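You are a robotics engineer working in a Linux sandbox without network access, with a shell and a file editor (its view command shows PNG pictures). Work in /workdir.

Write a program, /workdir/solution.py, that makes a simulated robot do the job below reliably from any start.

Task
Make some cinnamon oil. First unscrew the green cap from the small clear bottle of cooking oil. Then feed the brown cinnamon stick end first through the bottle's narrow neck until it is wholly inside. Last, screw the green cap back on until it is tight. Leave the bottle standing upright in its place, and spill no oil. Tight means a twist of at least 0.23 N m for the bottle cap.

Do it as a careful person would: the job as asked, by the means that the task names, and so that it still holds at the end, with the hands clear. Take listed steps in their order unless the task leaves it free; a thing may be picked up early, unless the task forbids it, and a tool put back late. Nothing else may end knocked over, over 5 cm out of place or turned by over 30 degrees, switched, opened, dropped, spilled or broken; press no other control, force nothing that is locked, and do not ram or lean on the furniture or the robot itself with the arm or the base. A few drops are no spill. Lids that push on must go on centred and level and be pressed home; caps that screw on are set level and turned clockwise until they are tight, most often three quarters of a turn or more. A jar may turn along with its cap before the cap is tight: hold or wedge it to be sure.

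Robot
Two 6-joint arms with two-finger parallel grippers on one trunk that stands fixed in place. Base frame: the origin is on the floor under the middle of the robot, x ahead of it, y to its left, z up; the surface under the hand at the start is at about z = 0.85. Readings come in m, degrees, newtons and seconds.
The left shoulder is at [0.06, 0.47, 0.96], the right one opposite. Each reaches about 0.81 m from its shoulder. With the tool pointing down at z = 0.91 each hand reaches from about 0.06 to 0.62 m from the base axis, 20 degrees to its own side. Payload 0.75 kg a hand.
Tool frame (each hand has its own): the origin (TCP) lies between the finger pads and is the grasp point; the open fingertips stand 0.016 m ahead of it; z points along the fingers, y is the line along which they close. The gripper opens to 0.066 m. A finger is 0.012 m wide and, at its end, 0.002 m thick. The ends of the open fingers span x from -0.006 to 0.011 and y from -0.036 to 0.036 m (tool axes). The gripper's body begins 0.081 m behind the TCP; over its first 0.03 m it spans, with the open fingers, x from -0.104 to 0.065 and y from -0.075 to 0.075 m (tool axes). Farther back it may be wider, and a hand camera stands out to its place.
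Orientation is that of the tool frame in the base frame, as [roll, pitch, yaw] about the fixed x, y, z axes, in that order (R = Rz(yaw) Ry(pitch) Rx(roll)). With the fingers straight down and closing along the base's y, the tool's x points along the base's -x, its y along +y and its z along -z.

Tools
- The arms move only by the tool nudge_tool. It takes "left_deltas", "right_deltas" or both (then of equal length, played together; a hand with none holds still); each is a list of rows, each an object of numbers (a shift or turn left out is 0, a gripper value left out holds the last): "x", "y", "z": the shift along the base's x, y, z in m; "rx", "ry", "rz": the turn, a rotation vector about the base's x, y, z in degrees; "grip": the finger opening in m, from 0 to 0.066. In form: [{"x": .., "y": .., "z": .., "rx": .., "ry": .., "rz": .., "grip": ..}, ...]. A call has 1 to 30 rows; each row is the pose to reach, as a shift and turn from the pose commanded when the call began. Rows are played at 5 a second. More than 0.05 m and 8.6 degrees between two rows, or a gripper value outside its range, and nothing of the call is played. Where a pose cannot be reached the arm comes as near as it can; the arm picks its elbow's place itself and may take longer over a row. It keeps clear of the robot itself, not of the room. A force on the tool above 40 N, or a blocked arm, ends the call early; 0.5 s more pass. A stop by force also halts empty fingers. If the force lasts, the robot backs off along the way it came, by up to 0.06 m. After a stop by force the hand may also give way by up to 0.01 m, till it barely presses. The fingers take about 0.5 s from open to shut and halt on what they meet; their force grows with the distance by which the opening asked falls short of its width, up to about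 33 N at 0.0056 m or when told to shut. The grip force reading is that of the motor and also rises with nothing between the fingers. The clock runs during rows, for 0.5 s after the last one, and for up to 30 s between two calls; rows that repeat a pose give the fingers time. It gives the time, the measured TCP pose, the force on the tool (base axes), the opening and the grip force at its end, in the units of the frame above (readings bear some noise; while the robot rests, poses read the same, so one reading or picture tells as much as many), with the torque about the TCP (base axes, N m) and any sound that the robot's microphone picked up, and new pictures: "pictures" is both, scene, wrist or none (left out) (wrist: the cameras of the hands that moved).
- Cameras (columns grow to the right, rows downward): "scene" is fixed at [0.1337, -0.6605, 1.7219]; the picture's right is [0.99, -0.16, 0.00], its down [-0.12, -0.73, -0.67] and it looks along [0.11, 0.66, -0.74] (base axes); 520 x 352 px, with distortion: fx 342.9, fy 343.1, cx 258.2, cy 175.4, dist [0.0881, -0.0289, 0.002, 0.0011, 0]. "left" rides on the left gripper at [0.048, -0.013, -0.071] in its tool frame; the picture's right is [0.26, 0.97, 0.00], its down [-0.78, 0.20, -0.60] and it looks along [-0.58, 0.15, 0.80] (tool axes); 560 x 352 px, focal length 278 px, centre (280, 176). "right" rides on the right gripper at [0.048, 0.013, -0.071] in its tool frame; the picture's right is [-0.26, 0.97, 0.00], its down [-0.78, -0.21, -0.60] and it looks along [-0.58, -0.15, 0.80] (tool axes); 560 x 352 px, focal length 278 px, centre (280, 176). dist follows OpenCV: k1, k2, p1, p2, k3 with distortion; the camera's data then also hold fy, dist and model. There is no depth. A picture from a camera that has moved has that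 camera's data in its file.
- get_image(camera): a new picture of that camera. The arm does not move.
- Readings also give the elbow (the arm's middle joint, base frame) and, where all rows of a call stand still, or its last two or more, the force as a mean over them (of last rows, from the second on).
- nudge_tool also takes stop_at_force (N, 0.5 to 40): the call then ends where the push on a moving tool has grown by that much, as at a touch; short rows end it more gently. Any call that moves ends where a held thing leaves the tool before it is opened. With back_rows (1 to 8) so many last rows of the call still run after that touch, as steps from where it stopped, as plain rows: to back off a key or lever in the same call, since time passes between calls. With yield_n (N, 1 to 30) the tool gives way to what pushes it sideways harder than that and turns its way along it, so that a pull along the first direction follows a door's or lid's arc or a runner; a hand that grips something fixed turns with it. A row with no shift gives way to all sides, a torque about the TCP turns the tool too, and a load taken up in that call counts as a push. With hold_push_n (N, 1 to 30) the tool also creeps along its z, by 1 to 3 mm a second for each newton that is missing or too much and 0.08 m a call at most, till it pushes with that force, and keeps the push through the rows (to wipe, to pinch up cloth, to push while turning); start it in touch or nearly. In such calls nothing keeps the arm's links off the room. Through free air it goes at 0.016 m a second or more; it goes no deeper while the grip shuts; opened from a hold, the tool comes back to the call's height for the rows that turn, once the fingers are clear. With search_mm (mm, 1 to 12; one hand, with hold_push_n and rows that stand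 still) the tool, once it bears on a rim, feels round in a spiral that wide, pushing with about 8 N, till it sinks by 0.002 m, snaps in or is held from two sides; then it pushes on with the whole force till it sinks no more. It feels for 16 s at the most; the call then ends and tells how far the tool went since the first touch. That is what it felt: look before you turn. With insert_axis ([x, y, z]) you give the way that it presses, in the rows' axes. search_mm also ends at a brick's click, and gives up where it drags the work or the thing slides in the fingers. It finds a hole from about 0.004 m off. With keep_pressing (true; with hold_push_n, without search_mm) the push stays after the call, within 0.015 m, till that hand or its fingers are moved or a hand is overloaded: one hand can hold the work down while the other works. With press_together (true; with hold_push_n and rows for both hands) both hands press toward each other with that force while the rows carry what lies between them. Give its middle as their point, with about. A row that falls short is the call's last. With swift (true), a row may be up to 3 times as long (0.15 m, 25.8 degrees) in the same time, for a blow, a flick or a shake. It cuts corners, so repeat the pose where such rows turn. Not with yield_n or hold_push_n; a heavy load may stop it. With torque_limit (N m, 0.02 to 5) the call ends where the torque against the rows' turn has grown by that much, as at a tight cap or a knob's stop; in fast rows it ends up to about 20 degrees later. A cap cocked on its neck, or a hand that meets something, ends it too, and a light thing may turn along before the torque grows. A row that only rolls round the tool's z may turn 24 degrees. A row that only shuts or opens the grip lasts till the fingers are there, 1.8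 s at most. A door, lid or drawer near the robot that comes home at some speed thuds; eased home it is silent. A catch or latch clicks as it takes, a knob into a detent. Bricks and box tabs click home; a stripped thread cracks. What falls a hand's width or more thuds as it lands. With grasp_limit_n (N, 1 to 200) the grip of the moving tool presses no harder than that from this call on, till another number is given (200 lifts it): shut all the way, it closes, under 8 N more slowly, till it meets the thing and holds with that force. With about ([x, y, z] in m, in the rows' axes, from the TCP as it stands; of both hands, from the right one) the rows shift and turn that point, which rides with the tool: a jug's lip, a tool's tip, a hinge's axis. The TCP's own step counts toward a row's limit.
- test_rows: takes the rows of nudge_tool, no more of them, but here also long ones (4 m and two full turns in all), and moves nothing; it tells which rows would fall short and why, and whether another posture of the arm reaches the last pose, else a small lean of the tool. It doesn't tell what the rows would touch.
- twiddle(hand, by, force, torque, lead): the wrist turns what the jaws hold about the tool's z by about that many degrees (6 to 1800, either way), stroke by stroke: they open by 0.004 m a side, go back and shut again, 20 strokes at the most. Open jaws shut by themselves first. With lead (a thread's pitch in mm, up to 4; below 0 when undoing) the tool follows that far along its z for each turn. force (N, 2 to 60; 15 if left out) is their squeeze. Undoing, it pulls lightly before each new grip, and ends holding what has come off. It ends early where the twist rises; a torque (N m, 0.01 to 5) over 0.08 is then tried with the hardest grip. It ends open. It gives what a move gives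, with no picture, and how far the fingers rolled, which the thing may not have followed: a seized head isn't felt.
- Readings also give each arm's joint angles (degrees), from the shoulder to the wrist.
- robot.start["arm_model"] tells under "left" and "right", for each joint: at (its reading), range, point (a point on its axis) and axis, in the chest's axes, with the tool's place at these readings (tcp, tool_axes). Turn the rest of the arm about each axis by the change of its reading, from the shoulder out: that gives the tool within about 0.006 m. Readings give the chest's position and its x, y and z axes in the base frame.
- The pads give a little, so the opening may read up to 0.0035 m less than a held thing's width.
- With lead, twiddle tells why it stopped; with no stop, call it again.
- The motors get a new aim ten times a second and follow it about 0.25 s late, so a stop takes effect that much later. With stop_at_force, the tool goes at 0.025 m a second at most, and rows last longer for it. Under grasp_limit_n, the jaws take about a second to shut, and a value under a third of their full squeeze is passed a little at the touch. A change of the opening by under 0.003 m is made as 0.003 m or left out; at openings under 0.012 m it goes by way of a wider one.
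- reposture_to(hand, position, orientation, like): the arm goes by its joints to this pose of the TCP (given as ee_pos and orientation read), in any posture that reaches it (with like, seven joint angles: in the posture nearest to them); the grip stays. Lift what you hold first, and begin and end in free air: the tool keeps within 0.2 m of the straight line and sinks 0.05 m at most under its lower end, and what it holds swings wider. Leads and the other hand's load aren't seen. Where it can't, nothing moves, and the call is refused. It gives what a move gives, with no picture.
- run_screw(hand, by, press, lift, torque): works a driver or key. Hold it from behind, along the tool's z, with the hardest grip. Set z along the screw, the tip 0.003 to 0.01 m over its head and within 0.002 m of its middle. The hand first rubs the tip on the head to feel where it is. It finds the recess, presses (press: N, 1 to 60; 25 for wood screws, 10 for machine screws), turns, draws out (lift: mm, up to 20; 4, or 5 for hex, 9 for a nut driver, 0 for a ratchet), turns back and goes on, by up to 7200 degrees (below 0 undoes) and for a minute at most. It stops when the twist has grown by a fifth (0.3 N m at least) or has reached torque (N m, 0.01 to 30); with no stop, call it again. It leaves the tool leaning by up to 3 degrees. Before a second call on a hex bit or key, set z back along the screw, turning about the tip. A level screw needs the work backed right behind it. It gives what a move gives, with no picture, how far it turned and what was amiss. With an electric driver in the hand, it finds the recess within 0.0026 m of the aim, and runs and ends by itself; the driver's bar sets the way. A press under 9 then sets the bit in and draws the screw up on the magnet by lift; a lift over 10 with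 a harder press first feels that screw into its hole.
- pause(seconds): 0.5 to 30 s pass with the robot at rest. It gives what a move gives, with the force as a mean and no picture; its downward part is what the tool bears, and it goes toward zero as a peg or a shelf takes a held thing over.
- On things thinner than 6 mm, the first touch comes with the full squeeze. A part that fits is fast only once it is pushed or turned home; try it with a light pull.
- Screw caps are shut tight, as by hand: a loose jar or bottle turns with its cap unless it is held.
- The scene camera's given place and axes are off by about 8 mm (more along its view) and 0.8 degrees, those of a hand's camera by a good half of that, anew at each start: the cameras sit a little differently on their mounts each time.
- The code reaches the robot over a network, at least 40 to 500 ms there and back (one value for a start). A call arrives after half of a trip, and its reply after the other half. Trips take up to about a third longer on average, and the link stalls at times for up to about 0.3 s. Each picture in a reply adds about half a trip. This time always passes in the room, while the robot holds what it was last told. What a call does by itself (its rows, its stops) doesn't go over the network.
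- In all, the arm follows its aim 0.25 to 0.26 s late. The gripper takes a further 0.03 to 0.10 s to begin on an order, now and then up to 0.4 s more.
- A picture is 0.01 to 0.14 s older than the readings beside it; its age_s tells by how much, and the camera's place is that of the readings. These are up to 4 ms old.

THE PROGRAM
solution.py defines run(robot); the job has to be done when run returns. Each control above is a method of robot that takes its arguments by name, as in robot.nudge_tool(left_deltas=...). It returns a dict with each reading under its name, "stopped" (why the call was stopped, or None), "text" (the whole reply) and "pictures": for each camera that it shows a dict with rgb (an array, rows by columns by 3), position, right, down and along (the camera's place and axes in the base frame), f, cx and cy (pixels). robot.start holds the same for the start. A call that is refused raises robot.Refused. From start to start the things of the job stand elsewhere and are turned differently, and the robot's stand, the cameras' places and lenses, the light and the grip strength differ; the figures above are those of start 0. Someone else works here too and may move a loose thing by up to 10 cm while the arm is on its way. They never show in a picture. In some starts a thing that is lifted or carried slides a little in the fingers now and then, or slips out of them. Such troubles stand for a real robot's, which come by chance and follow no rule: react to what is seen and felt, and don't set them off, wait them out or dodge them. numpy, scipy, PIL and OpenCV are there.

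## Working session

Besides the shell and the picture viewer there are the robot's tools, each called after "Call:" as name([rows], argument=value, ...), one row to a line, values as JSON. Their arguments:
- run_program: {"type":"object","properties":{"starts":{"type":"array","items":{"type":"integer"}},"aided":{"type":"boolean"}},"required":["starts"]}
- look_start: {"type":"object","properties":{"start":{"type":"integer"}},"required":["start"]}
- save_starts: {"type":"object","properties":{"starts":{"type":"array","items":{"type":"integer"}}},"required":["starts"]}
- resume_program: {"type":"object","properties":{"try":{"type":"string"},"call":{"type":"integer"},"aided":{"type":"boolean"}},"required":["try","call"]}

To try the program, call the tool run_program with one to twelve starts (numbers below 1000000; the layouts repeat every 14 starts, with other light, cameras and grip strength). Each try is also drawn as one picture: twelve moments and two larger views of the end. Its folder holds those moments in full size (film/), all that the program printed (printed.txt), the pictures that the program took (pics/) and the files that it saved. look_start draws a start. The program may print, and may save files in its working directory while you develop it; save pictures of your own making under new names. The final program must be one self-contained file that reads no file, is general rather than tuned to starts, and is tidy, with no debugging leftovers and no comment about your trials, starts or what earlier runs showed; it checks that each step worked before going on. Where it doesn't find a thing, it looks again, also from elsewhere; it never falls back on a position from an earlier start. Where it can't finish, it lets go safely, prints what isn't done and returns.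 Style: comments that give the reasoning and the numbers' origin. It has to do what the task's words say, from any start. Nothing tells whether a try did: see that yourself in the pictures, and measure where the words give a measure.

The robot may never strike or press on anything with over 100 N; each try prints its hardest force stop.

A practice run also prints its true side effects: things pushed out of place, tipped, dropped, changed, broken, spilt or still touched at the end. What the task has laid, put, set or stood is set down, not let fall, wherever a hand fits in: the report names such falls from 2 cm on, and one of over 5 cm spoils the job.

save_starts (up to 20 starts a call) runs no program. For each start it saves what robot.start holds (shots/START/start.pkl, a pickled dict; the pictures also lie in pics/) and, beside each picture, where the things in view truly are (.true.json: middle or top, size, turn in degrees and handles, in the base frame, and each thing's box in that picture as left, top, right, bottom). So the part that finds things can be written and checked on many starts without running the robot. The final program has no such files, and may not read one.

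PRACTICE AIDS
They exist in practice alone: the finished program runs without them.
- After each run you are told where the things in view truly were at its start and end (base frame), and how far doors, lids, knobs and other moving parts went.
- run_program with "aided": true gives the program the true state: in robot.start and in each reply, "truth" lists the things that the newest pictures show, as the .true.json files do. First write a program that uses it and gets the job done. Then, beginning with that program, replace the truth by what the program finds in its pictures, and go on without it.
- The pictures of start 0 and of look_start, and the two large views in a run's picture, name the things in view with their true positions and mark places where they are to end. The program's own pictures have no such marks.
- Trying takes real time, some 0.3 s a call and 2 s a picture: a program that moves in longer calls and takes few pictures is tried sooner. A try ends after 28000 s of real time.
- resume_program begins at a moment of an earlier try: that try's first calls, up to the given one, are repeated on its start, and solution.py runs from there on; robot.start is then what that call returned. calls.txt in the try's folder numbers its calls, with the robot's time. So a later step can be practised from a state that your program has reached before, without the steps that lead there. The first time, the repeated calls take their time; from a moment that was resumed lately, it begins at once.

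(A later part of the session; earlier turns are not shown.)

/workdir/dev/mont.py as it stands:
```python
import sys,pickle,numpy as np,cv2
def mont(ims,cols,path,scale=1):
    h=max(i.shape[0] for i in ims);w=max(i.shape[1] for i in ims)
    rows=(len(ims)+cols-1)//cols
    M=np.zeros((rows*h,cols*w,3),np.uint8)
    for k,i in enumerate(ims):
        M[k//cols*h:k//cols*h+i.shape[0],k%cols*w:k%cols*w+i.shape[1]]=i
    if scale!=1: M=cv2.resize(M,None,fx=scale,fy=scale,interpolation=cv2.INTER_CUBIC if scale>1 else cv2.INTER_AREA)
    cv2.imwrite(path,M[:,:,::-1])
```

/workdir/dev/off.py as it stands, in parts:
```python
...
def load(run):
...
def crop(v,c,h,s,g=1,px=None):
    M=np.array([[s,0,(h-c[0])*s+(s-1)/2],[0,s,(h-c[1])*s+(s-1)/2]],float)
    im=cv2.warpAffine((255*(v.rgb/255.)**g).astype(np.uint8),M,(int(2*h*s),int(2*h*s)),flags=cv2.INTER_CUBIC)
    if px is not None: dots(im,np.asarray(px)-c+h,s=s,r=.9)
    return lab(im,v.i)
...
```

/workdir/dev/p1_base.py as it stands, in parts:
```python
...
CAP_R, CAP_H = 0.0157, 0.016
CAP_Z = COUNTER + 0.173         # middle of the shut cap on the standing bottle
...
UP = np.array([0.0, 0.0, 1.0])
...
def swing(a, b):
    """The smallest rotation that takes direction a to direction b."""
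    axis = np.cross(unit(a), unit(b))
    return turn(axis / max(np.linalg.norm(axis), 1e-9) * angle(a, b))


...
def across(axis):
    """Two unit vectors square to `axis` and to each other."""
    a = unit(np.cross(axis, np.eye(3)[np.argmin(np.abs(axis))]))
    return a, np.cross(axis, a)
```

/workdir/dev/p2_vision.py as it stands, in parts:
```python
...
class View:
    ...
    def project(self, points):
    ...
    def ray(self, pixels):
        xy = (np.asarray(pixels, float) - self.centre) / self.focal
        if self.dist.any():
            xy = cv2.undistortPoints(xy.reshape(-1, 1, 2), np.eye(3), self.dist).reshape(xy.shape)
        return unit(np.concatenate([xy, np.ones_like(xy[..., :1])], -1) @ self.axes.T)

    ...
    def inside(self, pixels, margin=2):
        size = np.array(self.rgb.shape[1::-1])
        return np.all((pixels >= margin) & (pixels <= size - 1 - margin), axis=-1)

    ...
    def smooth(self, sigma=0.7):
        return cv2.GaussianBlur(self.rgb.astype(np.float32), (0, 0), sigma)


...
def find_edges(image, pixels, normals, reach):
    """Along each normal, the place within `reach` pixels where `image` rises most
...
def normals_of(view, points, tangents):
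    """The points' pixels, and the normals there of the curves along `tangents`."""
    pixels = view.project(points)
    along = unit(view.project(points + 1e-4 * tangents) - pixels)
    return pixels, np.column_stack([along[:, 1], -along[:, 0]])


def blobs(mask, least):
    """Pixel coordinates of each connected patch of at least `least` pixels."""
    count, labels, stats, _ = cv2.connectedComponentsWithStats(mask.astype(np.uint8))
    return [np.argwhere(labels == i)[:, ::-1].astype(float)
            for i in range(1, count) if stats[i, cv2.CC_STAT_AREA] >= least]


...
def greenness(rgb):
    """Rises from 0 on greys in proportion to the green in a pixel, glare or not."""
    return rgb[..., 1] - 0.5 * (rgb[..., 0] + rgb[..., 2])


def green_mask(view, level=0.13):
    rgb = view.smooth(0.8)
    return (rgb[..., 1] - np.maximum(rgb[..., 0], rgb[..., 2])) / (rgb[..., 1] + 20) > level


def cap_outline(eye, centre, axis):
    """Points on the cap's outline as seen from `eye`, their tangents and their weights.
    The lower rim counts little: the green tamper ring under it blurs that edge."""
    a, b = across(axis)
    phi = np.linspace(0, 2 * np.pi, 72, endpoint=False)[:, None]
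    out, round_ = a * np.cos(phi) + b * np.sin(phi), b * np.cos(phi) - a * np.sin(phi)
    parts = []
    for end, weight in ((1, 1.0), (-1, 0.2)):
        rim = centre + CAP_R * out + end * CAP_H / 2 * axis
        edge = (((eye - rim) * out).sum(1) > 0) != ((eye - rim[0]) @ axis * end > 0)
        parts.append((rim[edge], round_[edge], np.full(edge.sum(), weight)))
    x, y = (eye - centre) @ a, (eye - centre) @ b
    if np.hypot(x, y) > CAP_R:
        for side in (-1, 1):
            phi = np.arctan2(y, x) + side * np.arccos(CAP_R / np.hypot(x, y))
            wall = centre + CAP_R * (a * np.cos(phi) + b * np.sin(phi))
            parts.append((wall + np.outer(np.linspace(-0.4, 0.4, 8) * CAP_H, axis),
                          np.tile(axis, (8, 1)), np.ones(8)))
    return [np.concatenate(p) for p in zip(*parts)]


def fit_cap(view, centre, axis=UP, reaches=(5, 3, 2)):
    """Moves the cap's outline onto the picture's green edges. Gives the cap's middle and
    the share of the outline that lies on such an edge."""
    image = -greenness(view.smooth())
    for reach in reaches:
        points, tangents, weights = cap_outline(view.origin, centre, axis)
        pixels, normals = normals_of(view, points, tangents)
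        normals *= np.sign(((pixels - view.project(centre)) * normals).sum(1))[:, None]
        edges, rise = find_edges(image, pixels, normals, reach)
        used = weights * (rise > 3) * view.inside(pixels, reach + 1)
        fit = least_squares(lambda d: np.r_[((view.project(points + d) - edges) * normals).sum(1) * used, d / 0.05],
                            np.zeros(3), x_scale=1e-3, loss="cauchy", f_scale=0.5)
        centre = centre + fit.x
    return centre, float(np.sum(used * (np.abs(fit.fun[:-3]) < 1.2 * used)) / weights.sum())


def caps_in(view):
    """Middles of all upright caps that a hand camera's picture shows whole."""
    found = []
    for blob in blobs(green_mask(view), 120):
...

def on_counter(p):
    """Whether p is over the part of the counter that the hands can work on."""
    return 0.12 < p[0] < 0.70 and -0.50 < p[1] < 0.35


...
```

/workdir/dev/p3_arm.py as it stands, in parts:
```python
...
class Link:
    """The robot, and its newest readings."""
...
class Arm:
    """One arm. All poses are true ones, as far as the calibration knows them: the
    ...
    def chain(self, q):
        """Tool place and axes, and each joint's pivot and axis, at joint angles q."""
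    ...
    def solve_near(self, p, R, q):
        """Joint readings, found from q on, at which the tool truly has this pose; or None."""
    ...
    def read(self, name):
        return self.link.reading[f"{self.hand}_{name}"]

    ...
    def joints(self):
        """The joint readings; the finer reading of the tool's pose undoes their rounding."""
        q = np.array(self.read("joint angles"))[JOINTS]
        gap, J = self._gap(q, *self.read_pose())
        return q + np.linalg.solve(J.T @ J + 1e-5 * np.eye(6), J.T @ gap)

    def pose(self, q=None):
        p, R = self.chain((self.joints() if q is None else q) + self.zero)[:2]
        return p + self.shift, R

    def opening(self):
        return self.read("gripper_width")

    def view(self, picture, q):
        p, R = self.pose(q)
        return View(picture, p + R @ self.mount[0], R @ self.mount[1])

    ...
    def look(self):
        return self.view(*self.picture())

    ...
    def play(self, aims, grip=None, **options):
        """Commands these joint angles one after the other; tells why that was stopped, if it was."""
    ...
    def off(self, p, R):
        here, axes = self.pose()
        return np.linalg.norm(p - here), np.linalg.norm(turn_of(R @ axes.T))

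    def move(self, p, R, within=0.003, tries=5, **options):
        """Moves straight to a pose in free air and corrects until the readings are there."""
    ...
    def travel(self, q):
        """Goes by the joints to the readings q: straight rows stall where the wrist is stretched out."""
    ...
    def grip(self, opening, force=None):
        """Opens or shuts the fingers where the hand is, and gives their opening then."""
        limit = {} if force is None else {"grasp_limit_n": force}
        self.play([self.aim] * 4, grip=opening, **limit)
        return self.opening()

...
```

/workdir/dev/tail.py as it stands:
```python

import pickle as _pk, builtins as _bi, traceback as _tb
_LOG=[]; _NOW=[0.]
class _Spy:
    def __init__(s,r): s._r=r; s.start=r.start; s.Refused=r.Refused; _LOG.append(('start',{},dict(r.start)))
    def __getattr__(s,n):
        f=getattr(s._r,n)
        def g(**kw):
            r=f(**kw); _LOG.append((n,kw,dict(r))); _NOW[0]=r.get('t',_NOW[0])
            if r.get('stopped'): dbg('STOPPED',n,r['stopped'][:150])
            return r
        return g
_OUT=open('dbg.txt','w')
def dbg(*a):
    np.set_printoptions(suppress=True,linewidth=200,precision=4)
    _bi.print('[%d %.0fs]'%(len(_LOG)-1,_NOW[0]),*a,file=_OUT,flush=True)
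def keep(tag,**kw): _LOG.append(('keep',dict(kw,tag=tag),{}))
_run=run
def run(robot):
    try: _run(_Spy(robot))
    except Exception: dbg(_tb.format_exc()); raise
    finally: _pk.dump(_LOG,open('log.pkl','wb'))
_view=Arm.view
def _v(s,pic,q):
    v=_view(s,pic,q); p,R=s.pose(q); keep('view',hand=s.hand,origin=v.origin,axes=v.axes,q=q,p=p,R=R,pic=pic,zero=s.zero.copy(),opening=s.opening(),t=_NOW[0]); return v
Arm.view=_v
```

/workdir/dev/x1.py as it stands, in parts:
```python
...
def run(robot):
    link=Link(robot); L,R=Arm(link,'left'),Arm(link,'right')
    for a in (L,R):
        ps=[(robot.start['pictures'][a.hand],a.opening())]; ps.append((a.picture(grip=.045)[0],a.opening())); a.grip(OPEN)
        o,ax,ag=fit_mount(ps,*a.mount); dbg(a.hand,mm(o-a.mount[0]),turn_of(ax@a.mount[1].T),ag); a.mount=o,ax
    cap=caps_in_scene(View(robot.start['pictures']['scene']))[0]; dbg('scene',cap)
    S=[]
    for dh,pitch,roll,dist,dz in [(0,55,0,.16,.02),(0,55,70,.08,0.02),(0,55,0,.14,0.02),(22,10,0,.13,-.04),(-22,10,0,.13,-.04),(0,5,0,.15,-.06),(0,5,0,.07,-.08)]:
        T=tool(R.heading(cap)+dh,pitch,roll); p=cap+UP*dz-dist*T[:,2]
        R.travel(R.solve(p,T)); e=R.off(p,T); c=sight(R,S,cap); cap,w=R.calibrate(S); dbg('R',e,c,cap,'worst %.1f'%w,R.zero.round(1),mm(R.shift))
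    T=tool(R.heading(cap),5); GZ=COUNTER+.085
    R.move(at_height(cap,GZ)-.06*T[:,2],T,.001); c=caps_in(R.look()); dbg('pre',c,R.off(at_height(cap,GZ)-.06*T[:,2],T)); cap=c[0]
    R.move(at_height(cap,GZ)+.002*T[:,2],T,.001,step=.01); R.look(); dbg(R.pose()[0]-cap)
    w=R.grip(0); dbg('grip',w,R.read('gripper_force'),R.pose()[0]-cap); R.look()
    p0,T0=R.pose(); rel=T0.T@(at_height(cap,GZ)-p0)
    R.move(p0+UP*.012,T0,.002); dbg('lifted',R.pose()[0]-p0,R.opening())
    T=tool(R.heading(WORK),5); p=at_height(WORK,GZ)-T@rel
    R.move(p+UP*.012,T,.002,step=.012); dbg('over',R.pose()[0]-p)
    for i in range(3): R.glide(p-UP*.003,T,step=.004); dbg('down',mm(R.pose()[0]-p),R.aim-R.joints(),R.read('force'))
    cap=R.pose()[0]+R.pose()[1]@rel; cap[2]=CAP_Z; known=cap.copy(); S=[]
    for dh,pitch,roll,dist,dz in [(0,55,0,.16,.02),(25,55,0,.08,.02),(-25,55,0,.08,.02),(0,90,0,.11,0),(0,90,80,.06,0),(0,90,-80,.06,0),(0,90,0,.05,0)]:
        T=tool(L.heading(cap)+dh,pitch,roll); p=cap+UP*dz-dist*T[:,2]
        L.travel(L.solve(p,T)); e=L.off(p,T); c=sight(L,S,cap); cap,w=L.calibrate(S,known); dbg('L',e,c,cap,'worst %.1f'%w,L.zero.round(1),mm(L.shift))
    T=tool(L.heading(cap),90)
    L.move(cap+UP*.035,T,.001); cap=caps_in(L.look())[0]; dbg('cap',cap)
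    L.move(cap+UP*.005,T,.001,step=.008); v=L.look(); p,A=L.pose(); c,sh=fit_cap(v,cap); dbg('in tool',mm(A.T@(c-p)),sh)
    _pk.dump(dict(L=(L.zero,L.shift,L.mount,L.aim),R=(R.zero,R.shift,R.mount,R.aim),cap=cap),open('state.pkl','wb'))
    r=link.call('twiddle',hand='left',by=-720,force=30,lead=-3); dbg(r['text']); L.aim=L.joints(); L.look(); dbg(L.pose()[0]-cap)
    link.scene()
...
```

View /workdir/dev/m.png

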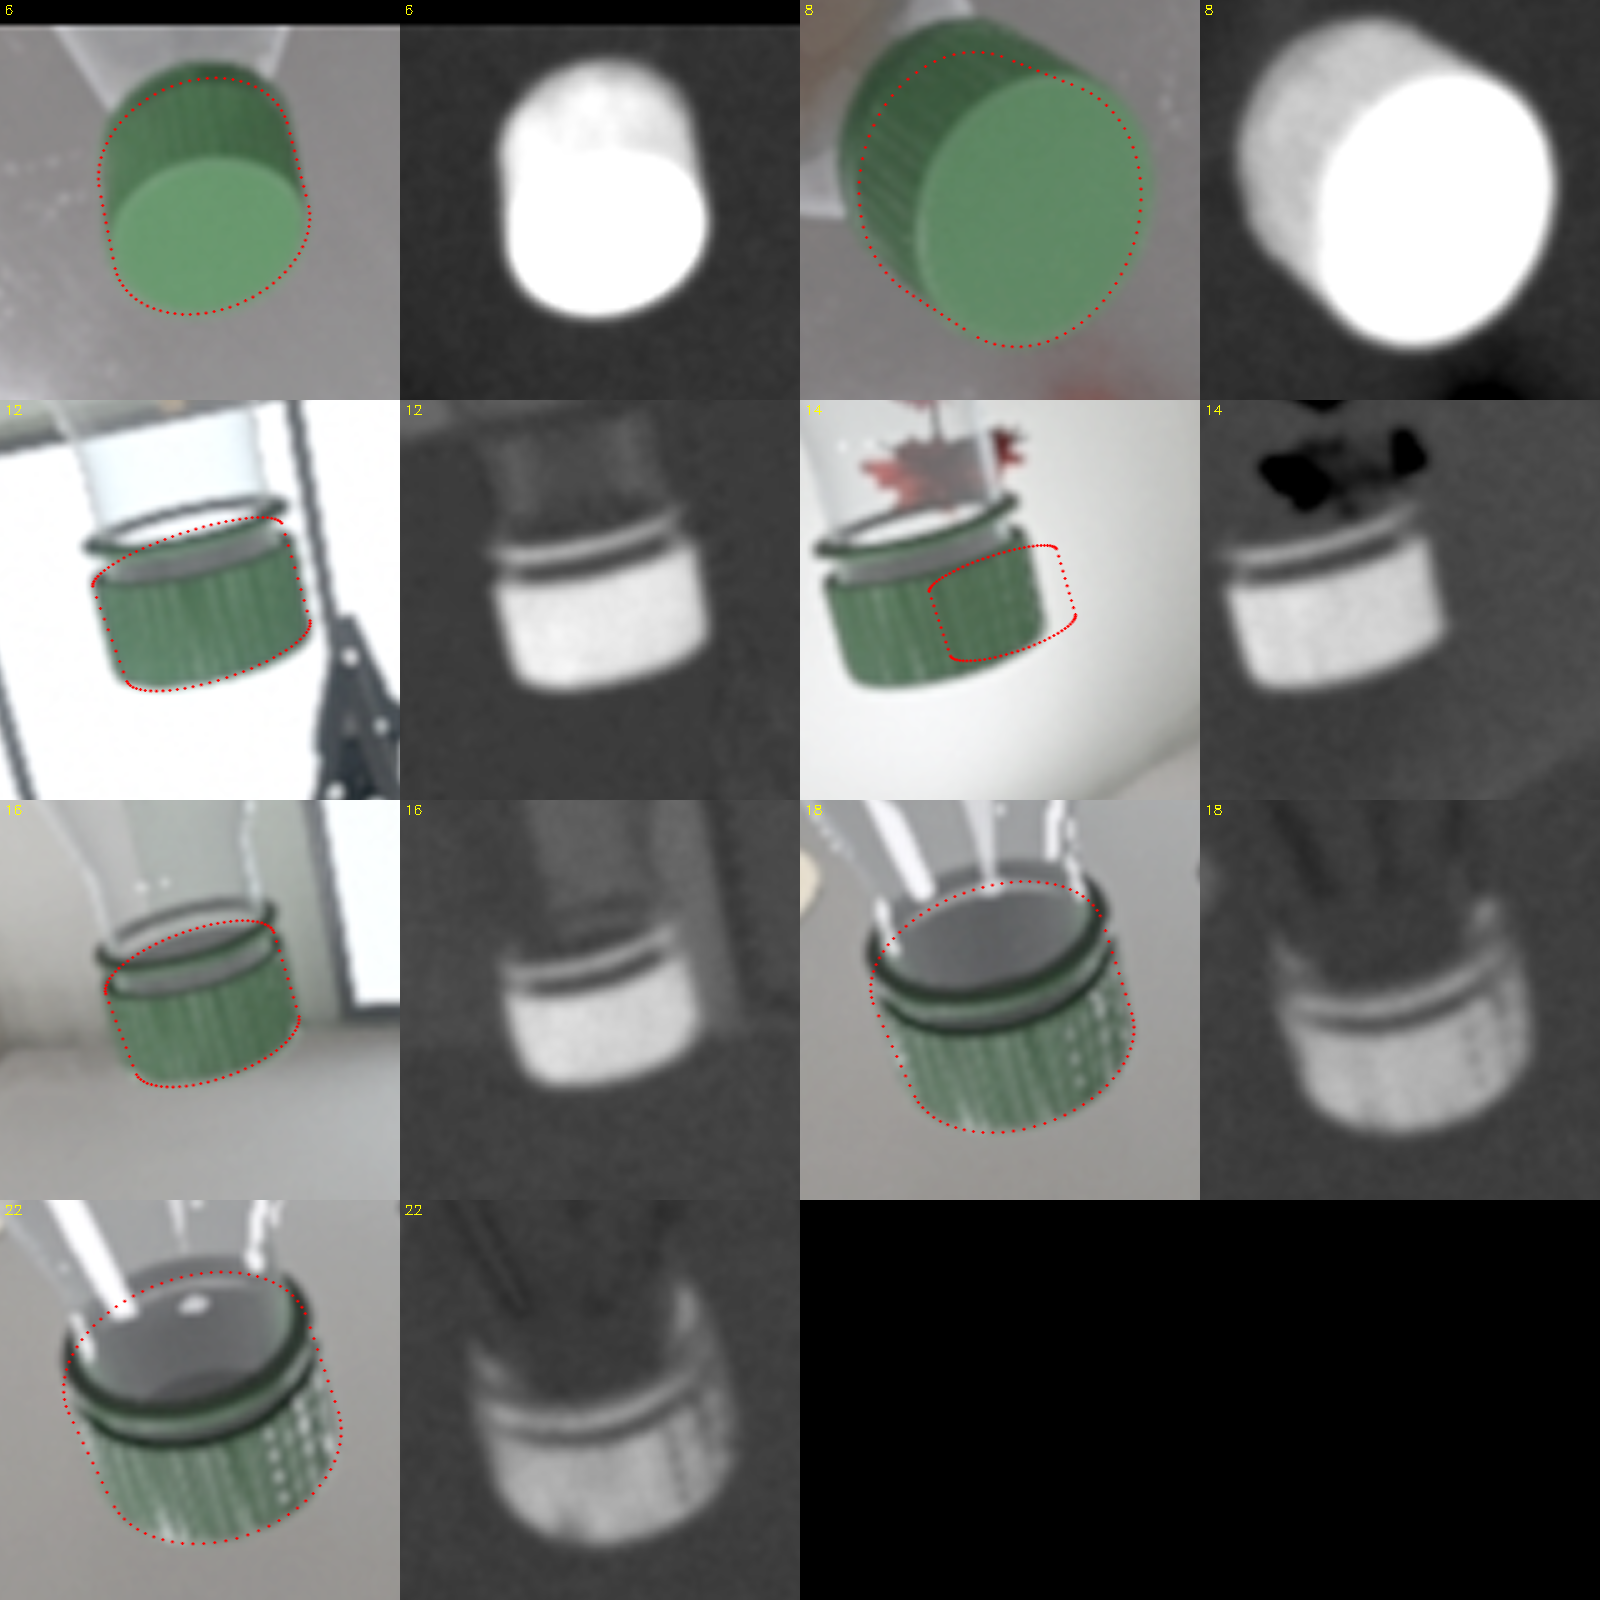

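```bash
cd /workdir; python3 - <<'E'
import re
s=open('dev/p2_vision.py').read()
a=s.index('def cap_outline'); b=s.index('def on_counter')
s=s[:a]+'''def cap_outline(eye, centre, axis):
    """Points on the outline of the cap's green outside as seen from `eye`, their tangents and
    their weights. The lower rim counts little: the green tamper ring under it blurs that edge."""
    a, b = across(axis)
    phi = np.linspace(0, 2 * np.pi, 72, endpoint=False)[:, None]
    out, round_ = a * np.cos(phi) + b * np.sin(phi), b * np.cos(phi) - a * np.sin(phi)
    facing = out @ (eye - centre) > CAP_R
    top = facing != ((eye - centre) @ axis > CAP_H / 2)
    parts = [(centre + CAP_R * out[edge] + end * CAP_H / 2 * axis, round_[edge], np.full(edge.sum(), weight))
             for end, edge, weight in ((1, top, 1.0), (-1, facing, 0.2))]
    x, y = (eye - centre) @ a, (eye - centre) @ b
    if np.hypot(x, y) > CAP_R:
        for side in (-1, 1):
            phi = np.arctan2(y, x) + side * np.arccos(CAP_R / np.hypot(x, y))
            wall = centre + CAP_R * (a * np.cos(phi) + b * np.sin(phi))
            parts.append((wall + np.outer(np.linspace(-0.4, 0.4, 8) * CAP_H, axis),
                          np.tile(axis, (8, 1)), np.ones(8)))
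    return [np.concatenate(p) for p in zip(*parts)]


def fit_cap(view, centre, axis=UP, reaches=(6, 6, 4, 3, 2, 2)):
    """Moves the cap's outline onto the picture's green edges. Gives the cap's middle and
    the share of the outline that lies on such an edge."""
    image = -greenness(view.smooth())
    for reach in reaches:
        points, tangents, weights = cap_outline(view.origin, centre, axis)
        pixels, normals = normals_of(view, points, tangents)
        normals *= np.sign(((pixels - pixels.mean(0)) * normals).sum(1))[:, None]
        edges, rise = find_edges(image, pixels, normals, reach)
        used = weights * (rise > 2.5) * view.inside(pixels, reach + 1)
        fit = least_squares(lambda d: np.r_[((view.project(points + d) - edges) * normals).sum(1) * used, d / 0.05],
                            np.zeros(3), x_scale=1e-3, loss="cauchy", f_scale=reach / 4)
        centre = centre + fit.x
    return centre, float(np.sum(used * (np.abs(fit.fun[:-3]) < 1.2 * used)) / weights.sum())


def caps_in(view):
    """Middles of the upright caps that a hand camera's picture shows whole, clearest first.
    Lit from above the cap is a strong green; its wall alone is dull and streaked with glints."""
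    found = []
    for level in (0.13, 0.07):
        mask = cv2.morphologyEx(green_mask(view, level).astype(np.uint8), cv2.MORPH_CLOSE, np.ones((3, 3)))
        for blob in blobs(mask, 120):
            hull = cv2.moments(cv2.convexHull(blob.astype(np.float32)))
            if not view.inside(blob).all() or len(blob) < 0.6 * hull["m00"] or hull["m00"] < 100:
                continue
            # Its apparent size gives its distance.
            way, distance = view.ray(np.array([hull["m10"], hull["m01"]]) / hull["m00"]), 0.15
            for _ in range(3):
                outline = view.project(cap_outline(view.origin, view.origin + distance * way, UP)[0])
                distance *= np.sqrt(cv2.contourArea(cv2.convexHull(outline.astype(np.float32))) / hull["m00"])
            if 0.05 < distance < 0.6:
                found.append(fit_cap(view, view.origin + distance * way))
    return [centre for centre, share in sorted(found, key=lambda f: -f[1]) if share > 0.65]


'''+s[b:]
open('dev/p2_vision.py','w').write(s)
E
cat > dev/t1.py <<'E'
exec(open('/workdir/dev/off.py').read().split("if __name__")[0])
import time
L,V=load('009_start0')
cap=np.array([0.3053,0.0584,CAP_Z]); ims=[]
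for k in [6,8,12,14,16,18,22]:
    v=V[k]; t=time.time(); cs=caps_in(v); print(k,[((c-cap)*1e3).round(1) for c in cs],time.time()-t); c=cs[0]
    print('   ',fit_cap(v,c,reaches=(2,))[1])
    px=v.project(cap_outline(v.origin,c,UP)[0])
    ims.append(crop(v,v.project(c),40,5,0.7,px))
mont(ims,4,'/workdir/dev/m.png',1)
E
python3 dev/t1.py
```

```text
6 [array([-11.3,  11.9,   4.2]), array([-11.3,  11.9,   4.2])] 0.04663491249084473
    0.9342105263157895
8 [array([-17.2,  12. ,   3.4]), array([-17.2,  12. ,   3.4])] 0.04576539993286133
    0.909090909090909
12 [array([ 4.3, 10. , 12.8]), array([ 4.3, 10. , 12.8])] 0.04125499725341797
    0.9586206896551726
14 [array([ 24.6, -16. ,  -3.3]), array([ 24.6, -16. ,  -3.3])] 0.03922581672668457
    0.9330985915492958
16 [array([20.3, -6.2,  9.8]), array([20.3, -6.2,  9.8])] 0.03861546516418457
    0.9471830985915493
18 [array([ 16.1, -11.7,   5.1]), array([ 16.1, -11.7,   5.1])] 0.04311728477478027
    0.8767605633802817
22 [array([ 15.5, -12.9,   3.7])] 0.05766916275024414
    0.8093525179856114
```

View /workdir/dev/m.png

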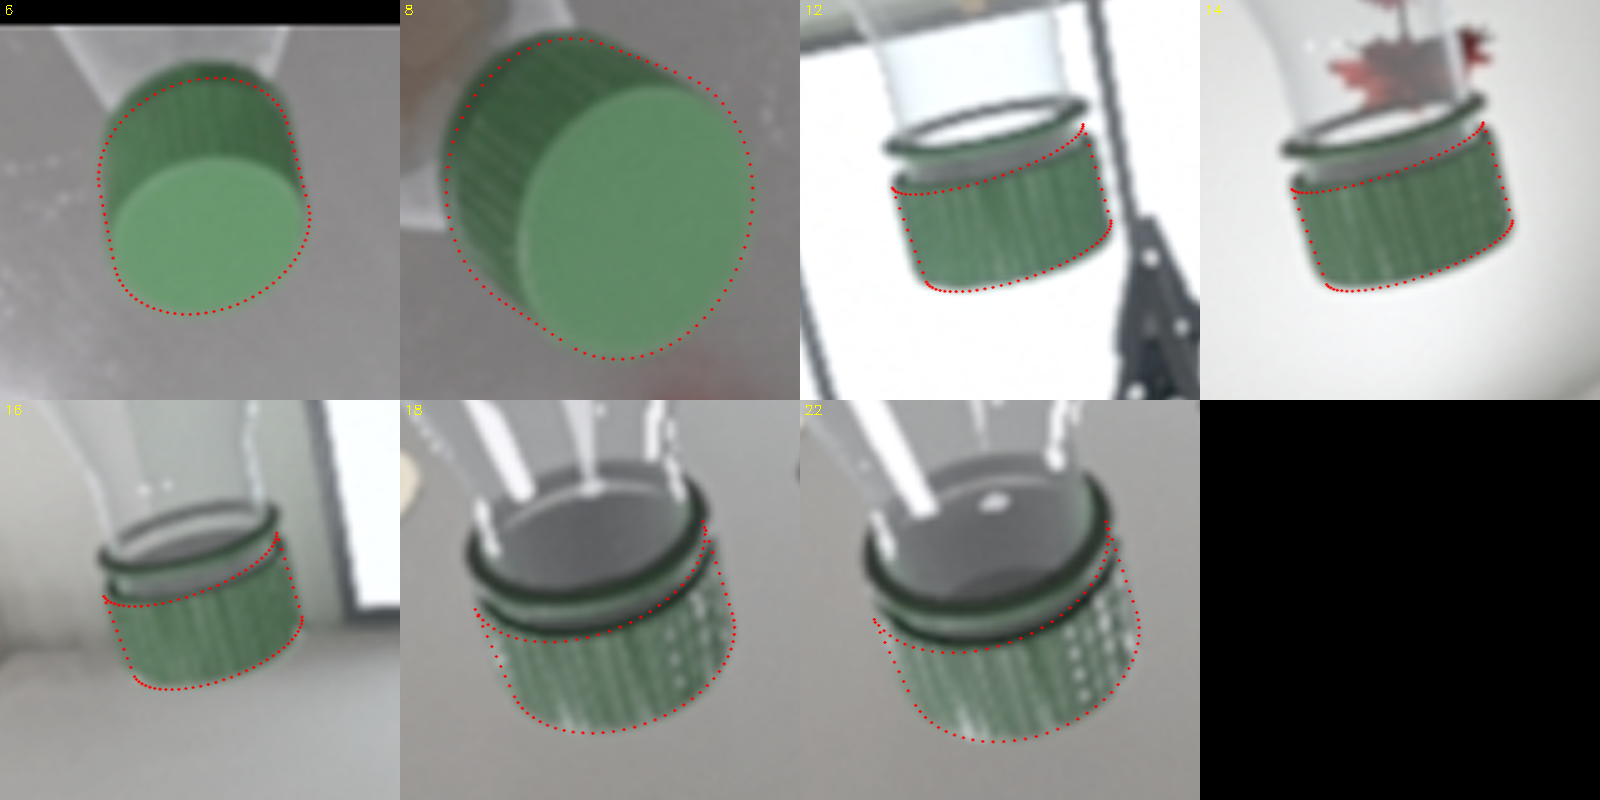

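```bash
cd /workdir; cat > dev/t2.py <<'E'
exec(open('/workdir/dev/off.py').read().split("if __name__")[0])
L,V=load('009_start0')
print([(i,l[0]) for i,l in enumerate(L)]); print({k:bool(v.kw) for k,v in V.items()})
E
python3 dev/t2.py; tail -8 solution.py; grep -n "_view" solution.py
```

```text
[(0, 'start'), (1, 'nudge_tool'), (2, 'nudge_tool'), (3, 'nudge_tool'), (4, 'nudge_tool'), (5, 'reposture_to'), (6, 'nudge_tool'), (7, 'reposture_to'), (8, 'nudge_tool'), (9, 'reposture_to'), (10, 'nudge_tool'), (11, 'reposture_to'), (12, 'nudge_tool'), (13, 'reposture_to'), (14, 'nudge_tool'), (15, 'reposture_to'), (16, 'nudge_tool'), (17, 'reposture_to'), (18, 'nudge_tool'), (19, 'nudge_tool'), (20, 'nudge_tool'), (21, 'nudge_tool'), (22, 'nudge_tool')]
{0: False, -2: False, -1: False, 1: False, 3: False, 6: False, 8: False, 10: False, 12: False, 14: False, 16: False, 18: False, 22: False}
    np.set_printoptions(suppress=True,linewidth=200,precision=4)
    _bi.print('[%d %.0fs]'%(len(_LOG)-1,_NOW[0]),*a,file=_OUT,flush=True)
def keep(tag,**kw): _LOG.append(('keep',dict(kw,tag=tag),{}))
_run=run
def run(robot):
    try: _run(_Spy(robot))
    except Exception: dbg(_tb.format_exc()); raise
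    finally: _pk.dump(_LOG,open('log.pkl','wb'))
```

```bash
cd /workdir; sed -i 's/(0,55,0,.16,.02),(0,55,70,.08,0.02),(0,55,0,.14,0.02)/(0,55,0,.16,.0),(0,55,70,.08,0.0),(0,55,0,.10,0.0)/; s/\[(0,55,0,.16,.02),(25,55,0,.08,.02),(-25,55,0,.08,.02)/[(0,55,0,.16,.0),(25,55,0,.08,.0),(-25,55,0,.08,.0)/' dev/x1.py; cat > dev/b.sh <<'E'
#!/bin/bash
cd /workdir; cat dev/p[0-9]_*.py "$@" dev/tail.py > solution.py; python3 -m py_compile solution.py
E
chmod +x dev/b.sh; dev/b.sh dev/x1.py
```

```text
(no output)
```

Call:
run_program(starts=[0], aided=true)

```text
start 0: the program crashed; ended at 156 s after 69 calls; force stops 0; side effects: oil is still touched; picture: runs/010_start0/film.png
truly, at the start (base frame, m): cooking oil bottle middle [0.305, 0.061, 0.939], turned -155.0 degrees; cinnamon stick middle [0.459, -0.028, 0.856], turned 14.0 degrees; saucepan lid middle [0.5, 0.717, 0.965], turned 90.0 degrees; teaspoon middle [0.54, -0.54, 0.857], turned 90.0 degrees; dahlia middle [0.66, 0.388, 0.952], turned -1.0 degrees; bottle cap middle [0.305, 0.061, 1.023], turned -155.0 degrees; bud vase middle [0.633, 0.4, 0.917], turned 0.0 degrees; saucepan middle [0.5, 0.8, 0.899], turned 90.0 degrees; bottle cap middle [0.569, 0.18, 0.961], turned 0.0 degrees
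truly, at the end (base frame, m): cooking oil bottle middle [0.329, 0.121, 0.939], turned -155.0 degrees; cinnamon stick middle [0.459, -0.028, 0.856], turned 14.0 degrees; bottle cap middle [0.329, 0.121, 1.025], turned -28.0 degrees; bottle cap middle [0.569, 0.18, 0.961], turned 0.0 degrees; chilli sauce bottle middle [0.569, 0.18, 0.908], turned 0.0 degrees; ceramic pot middle [0.703, -0.015, 0.902], turned 80.0 degrees; bud vase middle [0.633, 0.4, 0.917], turned 0.0 degrees; dahlia middle [0.66, 0.388, 0.952], turned -1.0 degrees
Traceback (most recent call last):
  File "solution.py", line 590, in run
    try: _run(_Spy(robot))
         ~~~~^^^^^^^^^^^^^
  File "solution.py", line 569, in run
    p,A=L.pose(); L.move(p+UP*.04,A); L.look(); R.look()
                  ~~~~~~^^^^^^^^^^^^
  File "solution.py", line 484, in move
    stopped = self.glide(p, R, **options)
  File "solution.py", line 466, in glide
    path = self.line(p, R, step, spin)
  File "solution.py", line 460, in line
    raise Trouble(f"the {self.hand} hand cannot reach {np.round(p, 3)} on a straight way")
<run_path>.Trouble: the left hand cannot reach [0.332 0.122 1.093] on a straight way
```

```bash
cd /workdir; cut -c1-900 runs/010_start0/dbg.txt | head -90; python3 dev/off.py 010_start0
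```

```text
[2 3s] left [-1.2  2.   3.1] [ 0.5755 -0.1433  0.0736] 0.93125
[4 7s] right [-5.   1.3 -3.4] [-0.0237 -0.4342 -0.208 ] 0.98125
[4 7s] scene [0.3119 0.053  1.023 ]
[7 10s] R (np.float64(0.0012543888511610214), np.float64(0.3291345942811929)) [0.2966 0.0739 1.0333] [0.2944 0.0677 1.023 ] worst 0.1 [-0.   0.3  0.2 -0.1  1.3 -0.1] [ 0.  -0.  -0.6]
[10 14s] R (np.float64(0.0005944475458607534), np.float64(0.1679613993273752)) [0.2936 0.0624 1.0227] [0.2957 0.0538 1.023 ] worst 0.6 [-0.  -0.1  0.  -1.4  3.2 -1. ] [0.  0.  0.2]
[13 16s] R (np.float64(0.0029493800683038415), np.float64(0.18655125769010533)) [0.2986 0.0568 1.0185] [0.2996 0.0536 1.023 ] worst 1.4 [ 0.  -0.2 -0.  -2.   3.2 -1.5] [-0.  -0.   0.4]
[16 21s] R (np.float64(0.0020733930146951845), np.float64(0.3536047145339601)) [0.3096 0.0597 1.0253] [0.3032 0.0547 1.023 ] worst 1.4 [-0.  -0.1  0.  -2.6  2.6 -2.6] [ 0.  -0.  -0.4]
[19 25s] R (np.float64(0.004549743081392857), np.float64(0.4702342535701568)) [0.3125 0.0579 1.0249] [0.3047 0.0563 1.023 ] worst 2.3 [-0.   0.2 -0.5 -2.8  2.7 -3.2] [ 0.  -0.  -0.9]
[22 28s] R (np.float64(0.0008608309595029297), np.float64(0.18717822881320365)) [0.3062 0.0596 1.0248] [0.3045 0.0559 1.023 ] worst 2.3 [ 0.   0.2 -0.4 -2.8  2.7 -3.1] [ 0.   0.  -0.5]
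[25 31s] R (np.float64(0.002023096900055108), np.float64(0.15835839431125381)) [0.3074 0.059  1.0262] [0.3048 0.0571 1.023 ] worst 2.2 [ 0.   0.4 -0.6 -2.7  2.7 -3.8] [-0.  -0.  -0.9]
[29 34s] pre [array([0.3069, 0.0591, 1.0251]), array([0.3069, 0.0591, 1.0251])] (np.float64(0.0005568850488513994), np.float64(0.24698685008374968))
[35 41s] [ 0.0004  0.0011 -0.0904]
[36 43s] grip 0.0492 33.0 [ 0.0009  0.001  -0.0896]
[42 48s] lifted [-0.0007  0.0007  0.011 ] 0.0492
[47 55s] over [ 0.0003 -0.0007  0.0088]
[48 57s] down [ 0.7  0.3 -0.5] [-0.0459  0.0024 -0.6192  0.2136 -0.6672 -0.0611] [-7.3, -12.6, 7.4]
[49 58s] down [ 0.5  0.2 -0.5] [ 0.2617 -0.0318  0.0679  0.7243  0.0301 -0.4923] [2.9, 3.7, 6.1]
[50 59s] down [ 1.1 -0.3 -0.5] [ 0.1931 -0.0053  0.0889 -0.1483  0.7031  0.1226] [3.5, 4.6, 3.5]
[53 62s] L (np.float64(0.0010970149185984815), np.float64(0.15645810534084315)) [0.3364 0.13   1.0186] [0.3312 0.1198 1.023 ] worst 0.0 [ 0.1 -0.1 -0.1  1.4 -0.8  0. ] [-1.1 -1.4  0.2]
[56 64s] L (np.float64(0.0010243925248175482), np.float64(0.31413703164769596)) [0.3315 0.1159 1.0249] [0.331  0.1195 1.023 ] worst 0.4 [-0.2 -0.1 -0.   2.9 -1.2 -0.3] [2.1 4.3 0.2]
[59 68s] L (np.float64(0.0014229942258490286), np.float64(0.2844159755760458)) [0.3298 0.1216 1.0226] [0.3309 0.1195 1.023 ] worst 0.8 [-0.2 -0.1 -0.1  3.3 -0.9 -0.5] [4.1 3.8 0.5]
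[62 71s] L (np.float64(0.0013994812544212418), np.float64(0.15969472052255504)) [0.3309 0.1197 1.0216] [0.3308 0.1196 1.023 ] worst 0.8 [-0.2 -0.2  0.1  3.3 -1.  -0.5] [4.4 3.4 0.8]
[65 74s] L (np.float64(0.004992704904617751), np.float64(0.5502876999377586)) [0.3324 0.1202 1.0241] [0.3309 0.1195 1.023 ] worst 1.6 [-0.2 -0.2  0.1  3.2 -1.1 -0.2] [3.7 3.7 1. ]
[68 78s] L (np.float64(0.002087955415580615), np.float64(0.40461977329613463)) [0.3304 0.1186 1.0239] [0.3309 0.1195 1.023 ] worst 1.7 [-0.2 -0.2  0.1  3.2 -1.1 -0.1] [3.7 4.  1. ]
[71 81s] L (np.float64(0.004383719704613142), np.float64(0.33715263318769223)) [0.3304 0.1204 1.0236] [0.3309 0.1195 1.023 ] worst 1.8 [-0.2 -0.2  0.1  3.2 -1.1 -0. ] [3.9 3.6 1. ]
[78 88s] cap [0.3303 0.1204 1.0235]
[85 95s] in tool [ 0.6 -0.5  4.4] 0.9537037037037035
[86 155s] STOPPED twiddle the force on the tool changed by as much as was asked; the commanded pose is now the measured one
[86 155s] t: 154.9
left_ee_pos: [0.3339, 0.1264, 1.0503]
left_orientation: [-177.5, 0.4, -57.3]
left_force: [-4.4, 6.6, -8.4]
left_ft_torque: [-0.33, -0.23, -0.06]
left_gripper_width: 0.0657
left_gripper_force: 0.0
left_joint angles: [52.6, 16.1, 0.0, 70.4, -2.5, 93.6, 175.1]
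left_elbow: [0.1451, 0.359, 1.232]
right_ee_pos: [0.3362, 0.1156, 0.9448]
right_orientation: [113.2, 83.6, 176.2]
right_force: [-0.5, 0.4, 0.7]
right_ft_torque: [0.01, -0.06, -0.02]
right_gripper_width: 0.0492
right_gripper_force: 32.9
right_joint angles: [65.5, 37.8, 0.0, 95.8, 3.6, -41.1, 3.2]
right_elbow: [0.156, -0.2599, 1.1611]
chest position: [0.0001, -0.0, 0.9599]
chest axes: [[1.0, 0.0, 0.0], [0.0, 1.0, 0.0], [0.0, 0.0, 1.0]]
stopped: the force on the tool changed by as much as was asked; the commanded pose is now the measured one
fingers rolled: -126.0
strokes: 4
[88 156s] [0.0019 0.0013 0.0296]
[89 156s] Traceback (most recent call last):
  File "solution.py", line 590, in run
    try: _run(_Spy(robot))
         ~~~~^^^^^^^^^^^^^
  File "solution.py", line 569, in run
    p,A=L.pose(); L.move(p+UP*.04,A); L.look(); R.look()
                  ~~~~~~^^^^^^^^^^^^
  File "solution.py", line 484, in move
    stopped = self.glide(p, R, **options)
  File "solution.py", line 466, in glide
    path = self.line(p, R, step, spin)
  File "solution.py", line 460, in line
    raise Trouble(f"the {self.hand} hand cannot reach {np.round(p, 3)} on a straight way")
<run_path>.Trouble: the left hand cannot reach [0.332 0.122 1.093] on a straight way

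0s -2r -1l 1l 3r 6r 9r 12r 15r 18r 21r 24r 28r 34r 37r 52l 55l 58l 61l 64l 67l 70l 77l 84l 87l 89s
```

View /workdir/runs/010_start0/film.png

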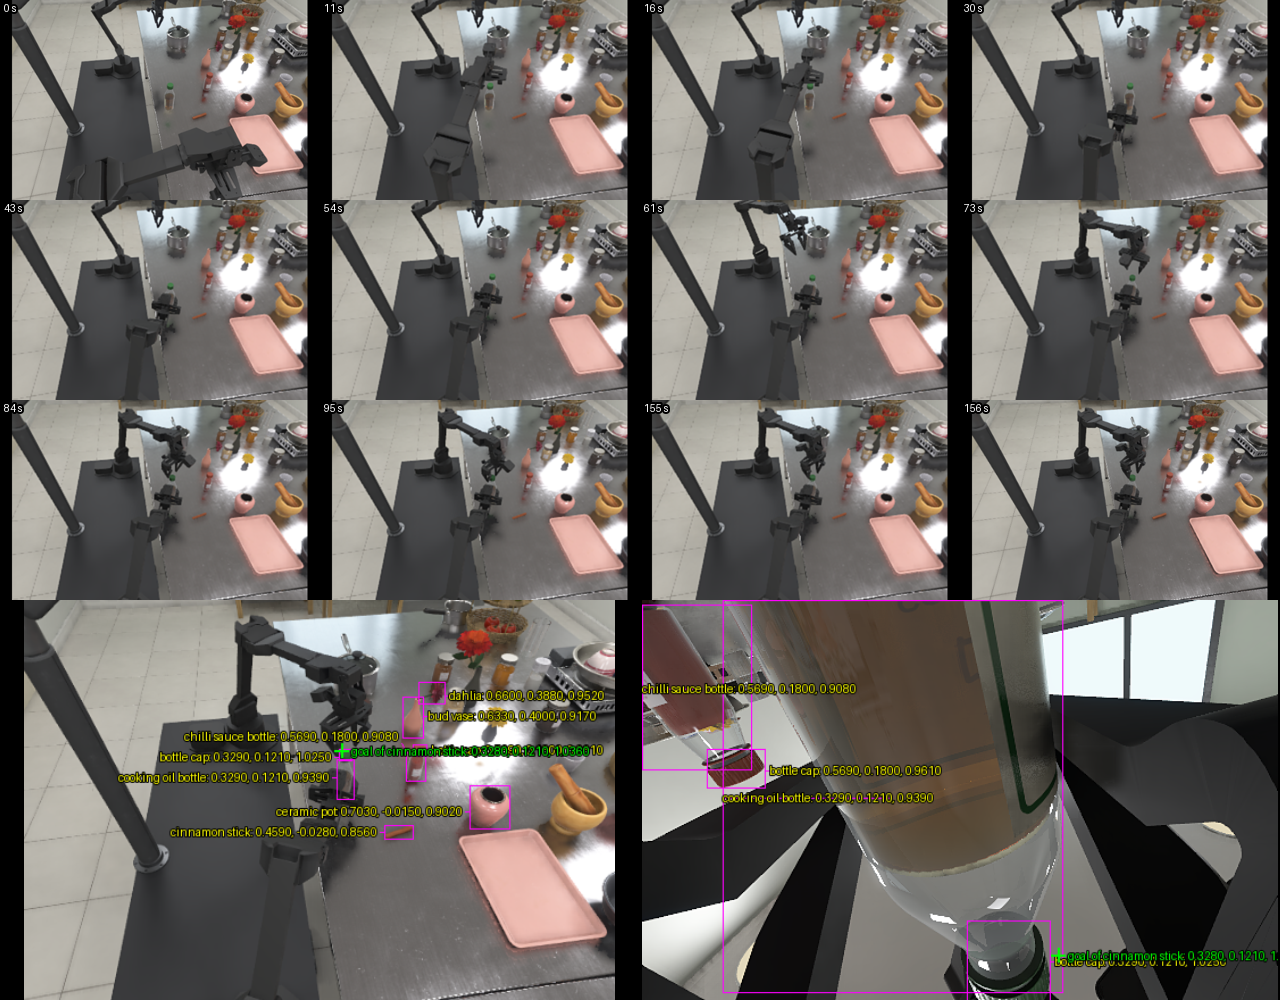

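```bash
cd /workdir; tail -8 runs/010_start0/calls.txt | cut -c1-200; cat > dev/x2.py <<'E'

def mm(v): return np.round(np.asarray(v)*1e3,1)
def tr(r):
    t=r.get('truth') or []
    if isinstance(t,dict): t=t.get('things',t)
    return [(x['name'][:11],mm(x.get('middle',x.get('top'))).tolist(),x.get('turn_deg',x.get('turned',x.get('turn')))) for x in t if ('cap' in x['name'] or 'oil' in x['name'] or 'stick' in x['name']) and x.get('middle',[0])[0]<.55]
def restore(robot,run):
    import copy
    L0=_pk.load(open(f'/workdir/runs/{run}/log.pkl','rb')); st=_pk.load(open(f'/workdir/runs/{run}/state.pkl','rb'))
    now=robot.start; robot.start=L0[0][2]; link=Link(robot); L,R=Arm(link,'left'),Arm(link,'right'); link.reading=now
    for a,k in ((L,'L'),(R,'R')): a.zero,a.shift,a.mount,a.aim=st[k]
    return link,L,R,st
def run(robot):
    link,L,R,st=restore(robot,'010_start0'); cap=st['cap']
    dbg(robot.start.keys(), L.joints(), L.chain(L.joints())[3][5])
    p,A=L.pose(); L.move(p+UP*.03,A)
    q=L.joints(); q[5]=-168 if L.chain(q)[3][5][2]>0 else 168; sgn=-np.sign(q[5]); L.travel(q)
    T=L.pose()[1]; T=swing(T[:,2],-UP)@T
    L.move(cap+UP*.03,T,.001); cap=caps_in(L.look())[0]; dbg('cap',cap)
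    L.move(cap+UP*.004,T,.0008,step=.008); v=L.look(); p,A=L.pose(); c,sh=fit_cap(v,cap); dbg('in tool',mm(A.T@(c-p)),sh)
    dbg(link.reading.get('truth'))
    dbg('grip',L.grip(0),L.read('gripper_force')); p0=L.pose()[0]; r0=R.pose()[0]
    for i in range(11):
        aims=[]; pa,Ra=L.chain(L.aim)[:2]
        for k in (1,2,3):
            a=L.aim.copy(); a[5]+=sgn*10*k; aims.append(L.solve_near(L.pose(a)[0]+UP*.004*k*10/360,L.pose(a)[1],a) if abs(a[5])<172 else a)
        s=L.play(aims,pictures='both')
        dbg(s,L.joints()[5].round(1),(L.aim-L.joints()).round(1),mm(L.pose()[0]-p0),mm(R.pose()[0]-r0),L.read('force'),L.read('ft_torque'),L.opening(),tr(link.reading))
    for i in range(4):
        p,A=L.pose(L.aim); s=L.play([L.solve_near(p+UP*.004,A,L.aim)]*2,pictures='both')
        dbg('up',s,mm(L.pose()[0]-p0),mm(R.pose()[0]-r0),L.read('force'),L.read('ft_torque'),L.opening(),tr(link.reading))
    L.look(); R.look()
E
dev/b.sh dev/x2.py; python3 -c "
import json; d=json.load(open('shots/0/pics/000_scene.true.json')); print(d['things'][:2])"
```

```text
62 90.9 s nudge_tool
63 92.0 s nudge_tool
64 93.2 s nudge_tool
65 94.3 s nudge_tool
66 95.2 s nudge_tool
67 154.9 s twiddle
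68 155.8 s nudge_tool
69 156.2 s get_image
[{'name': 'cooking oil bottle', 'centre': [0.305, 0.061, 0.939], 'size': [0.054, 0.054, 0.178], 'yaw': -155.0, 'tilt': 0, 'foot_top_z': [0.85, 1.028], 'box': [268, 153, 286, 195]}, {'name': 'cinnamon stick', 'centre': [0.459, -0.028, 0.856], 'size': [0.085, 0.014, 0.011], 'yaw': 14.0, 'tilt': 0, 'foot_top_z': [0.85, 0.861], 'box': [317, 198, 342, 210]}]
```

```bash
cd /workdir; python3 - <<'E'
s=open('dev/x2.py').read()
a=s.index('    return [(x[');b=s.index('def restore')
s=s[:a]+"    return [(x['name'][:7],mm(x['centre']).tolist(),x['yaw'],x['tilt']) for x in t if ('cap' in x['name'] or 'oil' in x['name'] or 'stick' in x['name']) and x['centre'][0]<.55 and x['centre'][1]<.17]\n"+s[b:]
open('dev/x2.py','w').write(s)
E
dev/b.sh dev/x2.py
```

```text
(no output)
```

Call:
resume_program(try="010_start0", call=66, aided=true)

```text
start 0: the program ran to its end; ended at 141 s after 32 calls; force stops 0; side effects: oil is still touched; oil/cap is still touched; picture: runs/011_start0/film.png
truly, at the start (base frame, m): cooking oil bottle middle [0.305, 0.061, 0.939], turned -155.0 degrees; cinnamon stick middle [0.459, -0.028, 0.856], turned 14.0 degrees; saucepan lid middle [0.5, 0.717, 0.965], turned 90.0 degrees; teaspoon middle [0.54, -0.54, 0.857], turned 90.0 degrees; dahlia middle [0.66, 0.388, 0.952], turned -1.0 degrees; bottle cap middle [0.305, 0.061, 1.023], turned -155.0 degrees; bud vase middle [0.633, 0.4, 0.917], turned 0.0 degrees; saucepan middle [0.5, 0.8, 0.899], turned 90.0 degrees; bottle cap middle [0.569, 0.18, 0.961], turned 0.0 degrees
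truly, at the end (base frame, m): cooking oil bottle middle [0.331, 0.121, 0.939], turned -155.0 degrees; cinnamon stick middle [0.459, -0.028, 0.856], turned 14.0 degrees; bottle cap middle [0.33, 0.122, 1.048], turned 175.0 degrees; bottle cap middle [0.569, 0.18, 0.961], turned 0.0 degrees; chilli sauce bottle middle [0.569, 0.18, 0.908], turned 0.0 degrees; ceramic pot middle [0.703, -0.015, 0.902], turned 80.0 degrees; bud vase middle [0.633, 0.4, 0.917], turned 0.0 degrees; dahlia middle [0.66, 0.388, 0.952], turned -1.0 degrees
```

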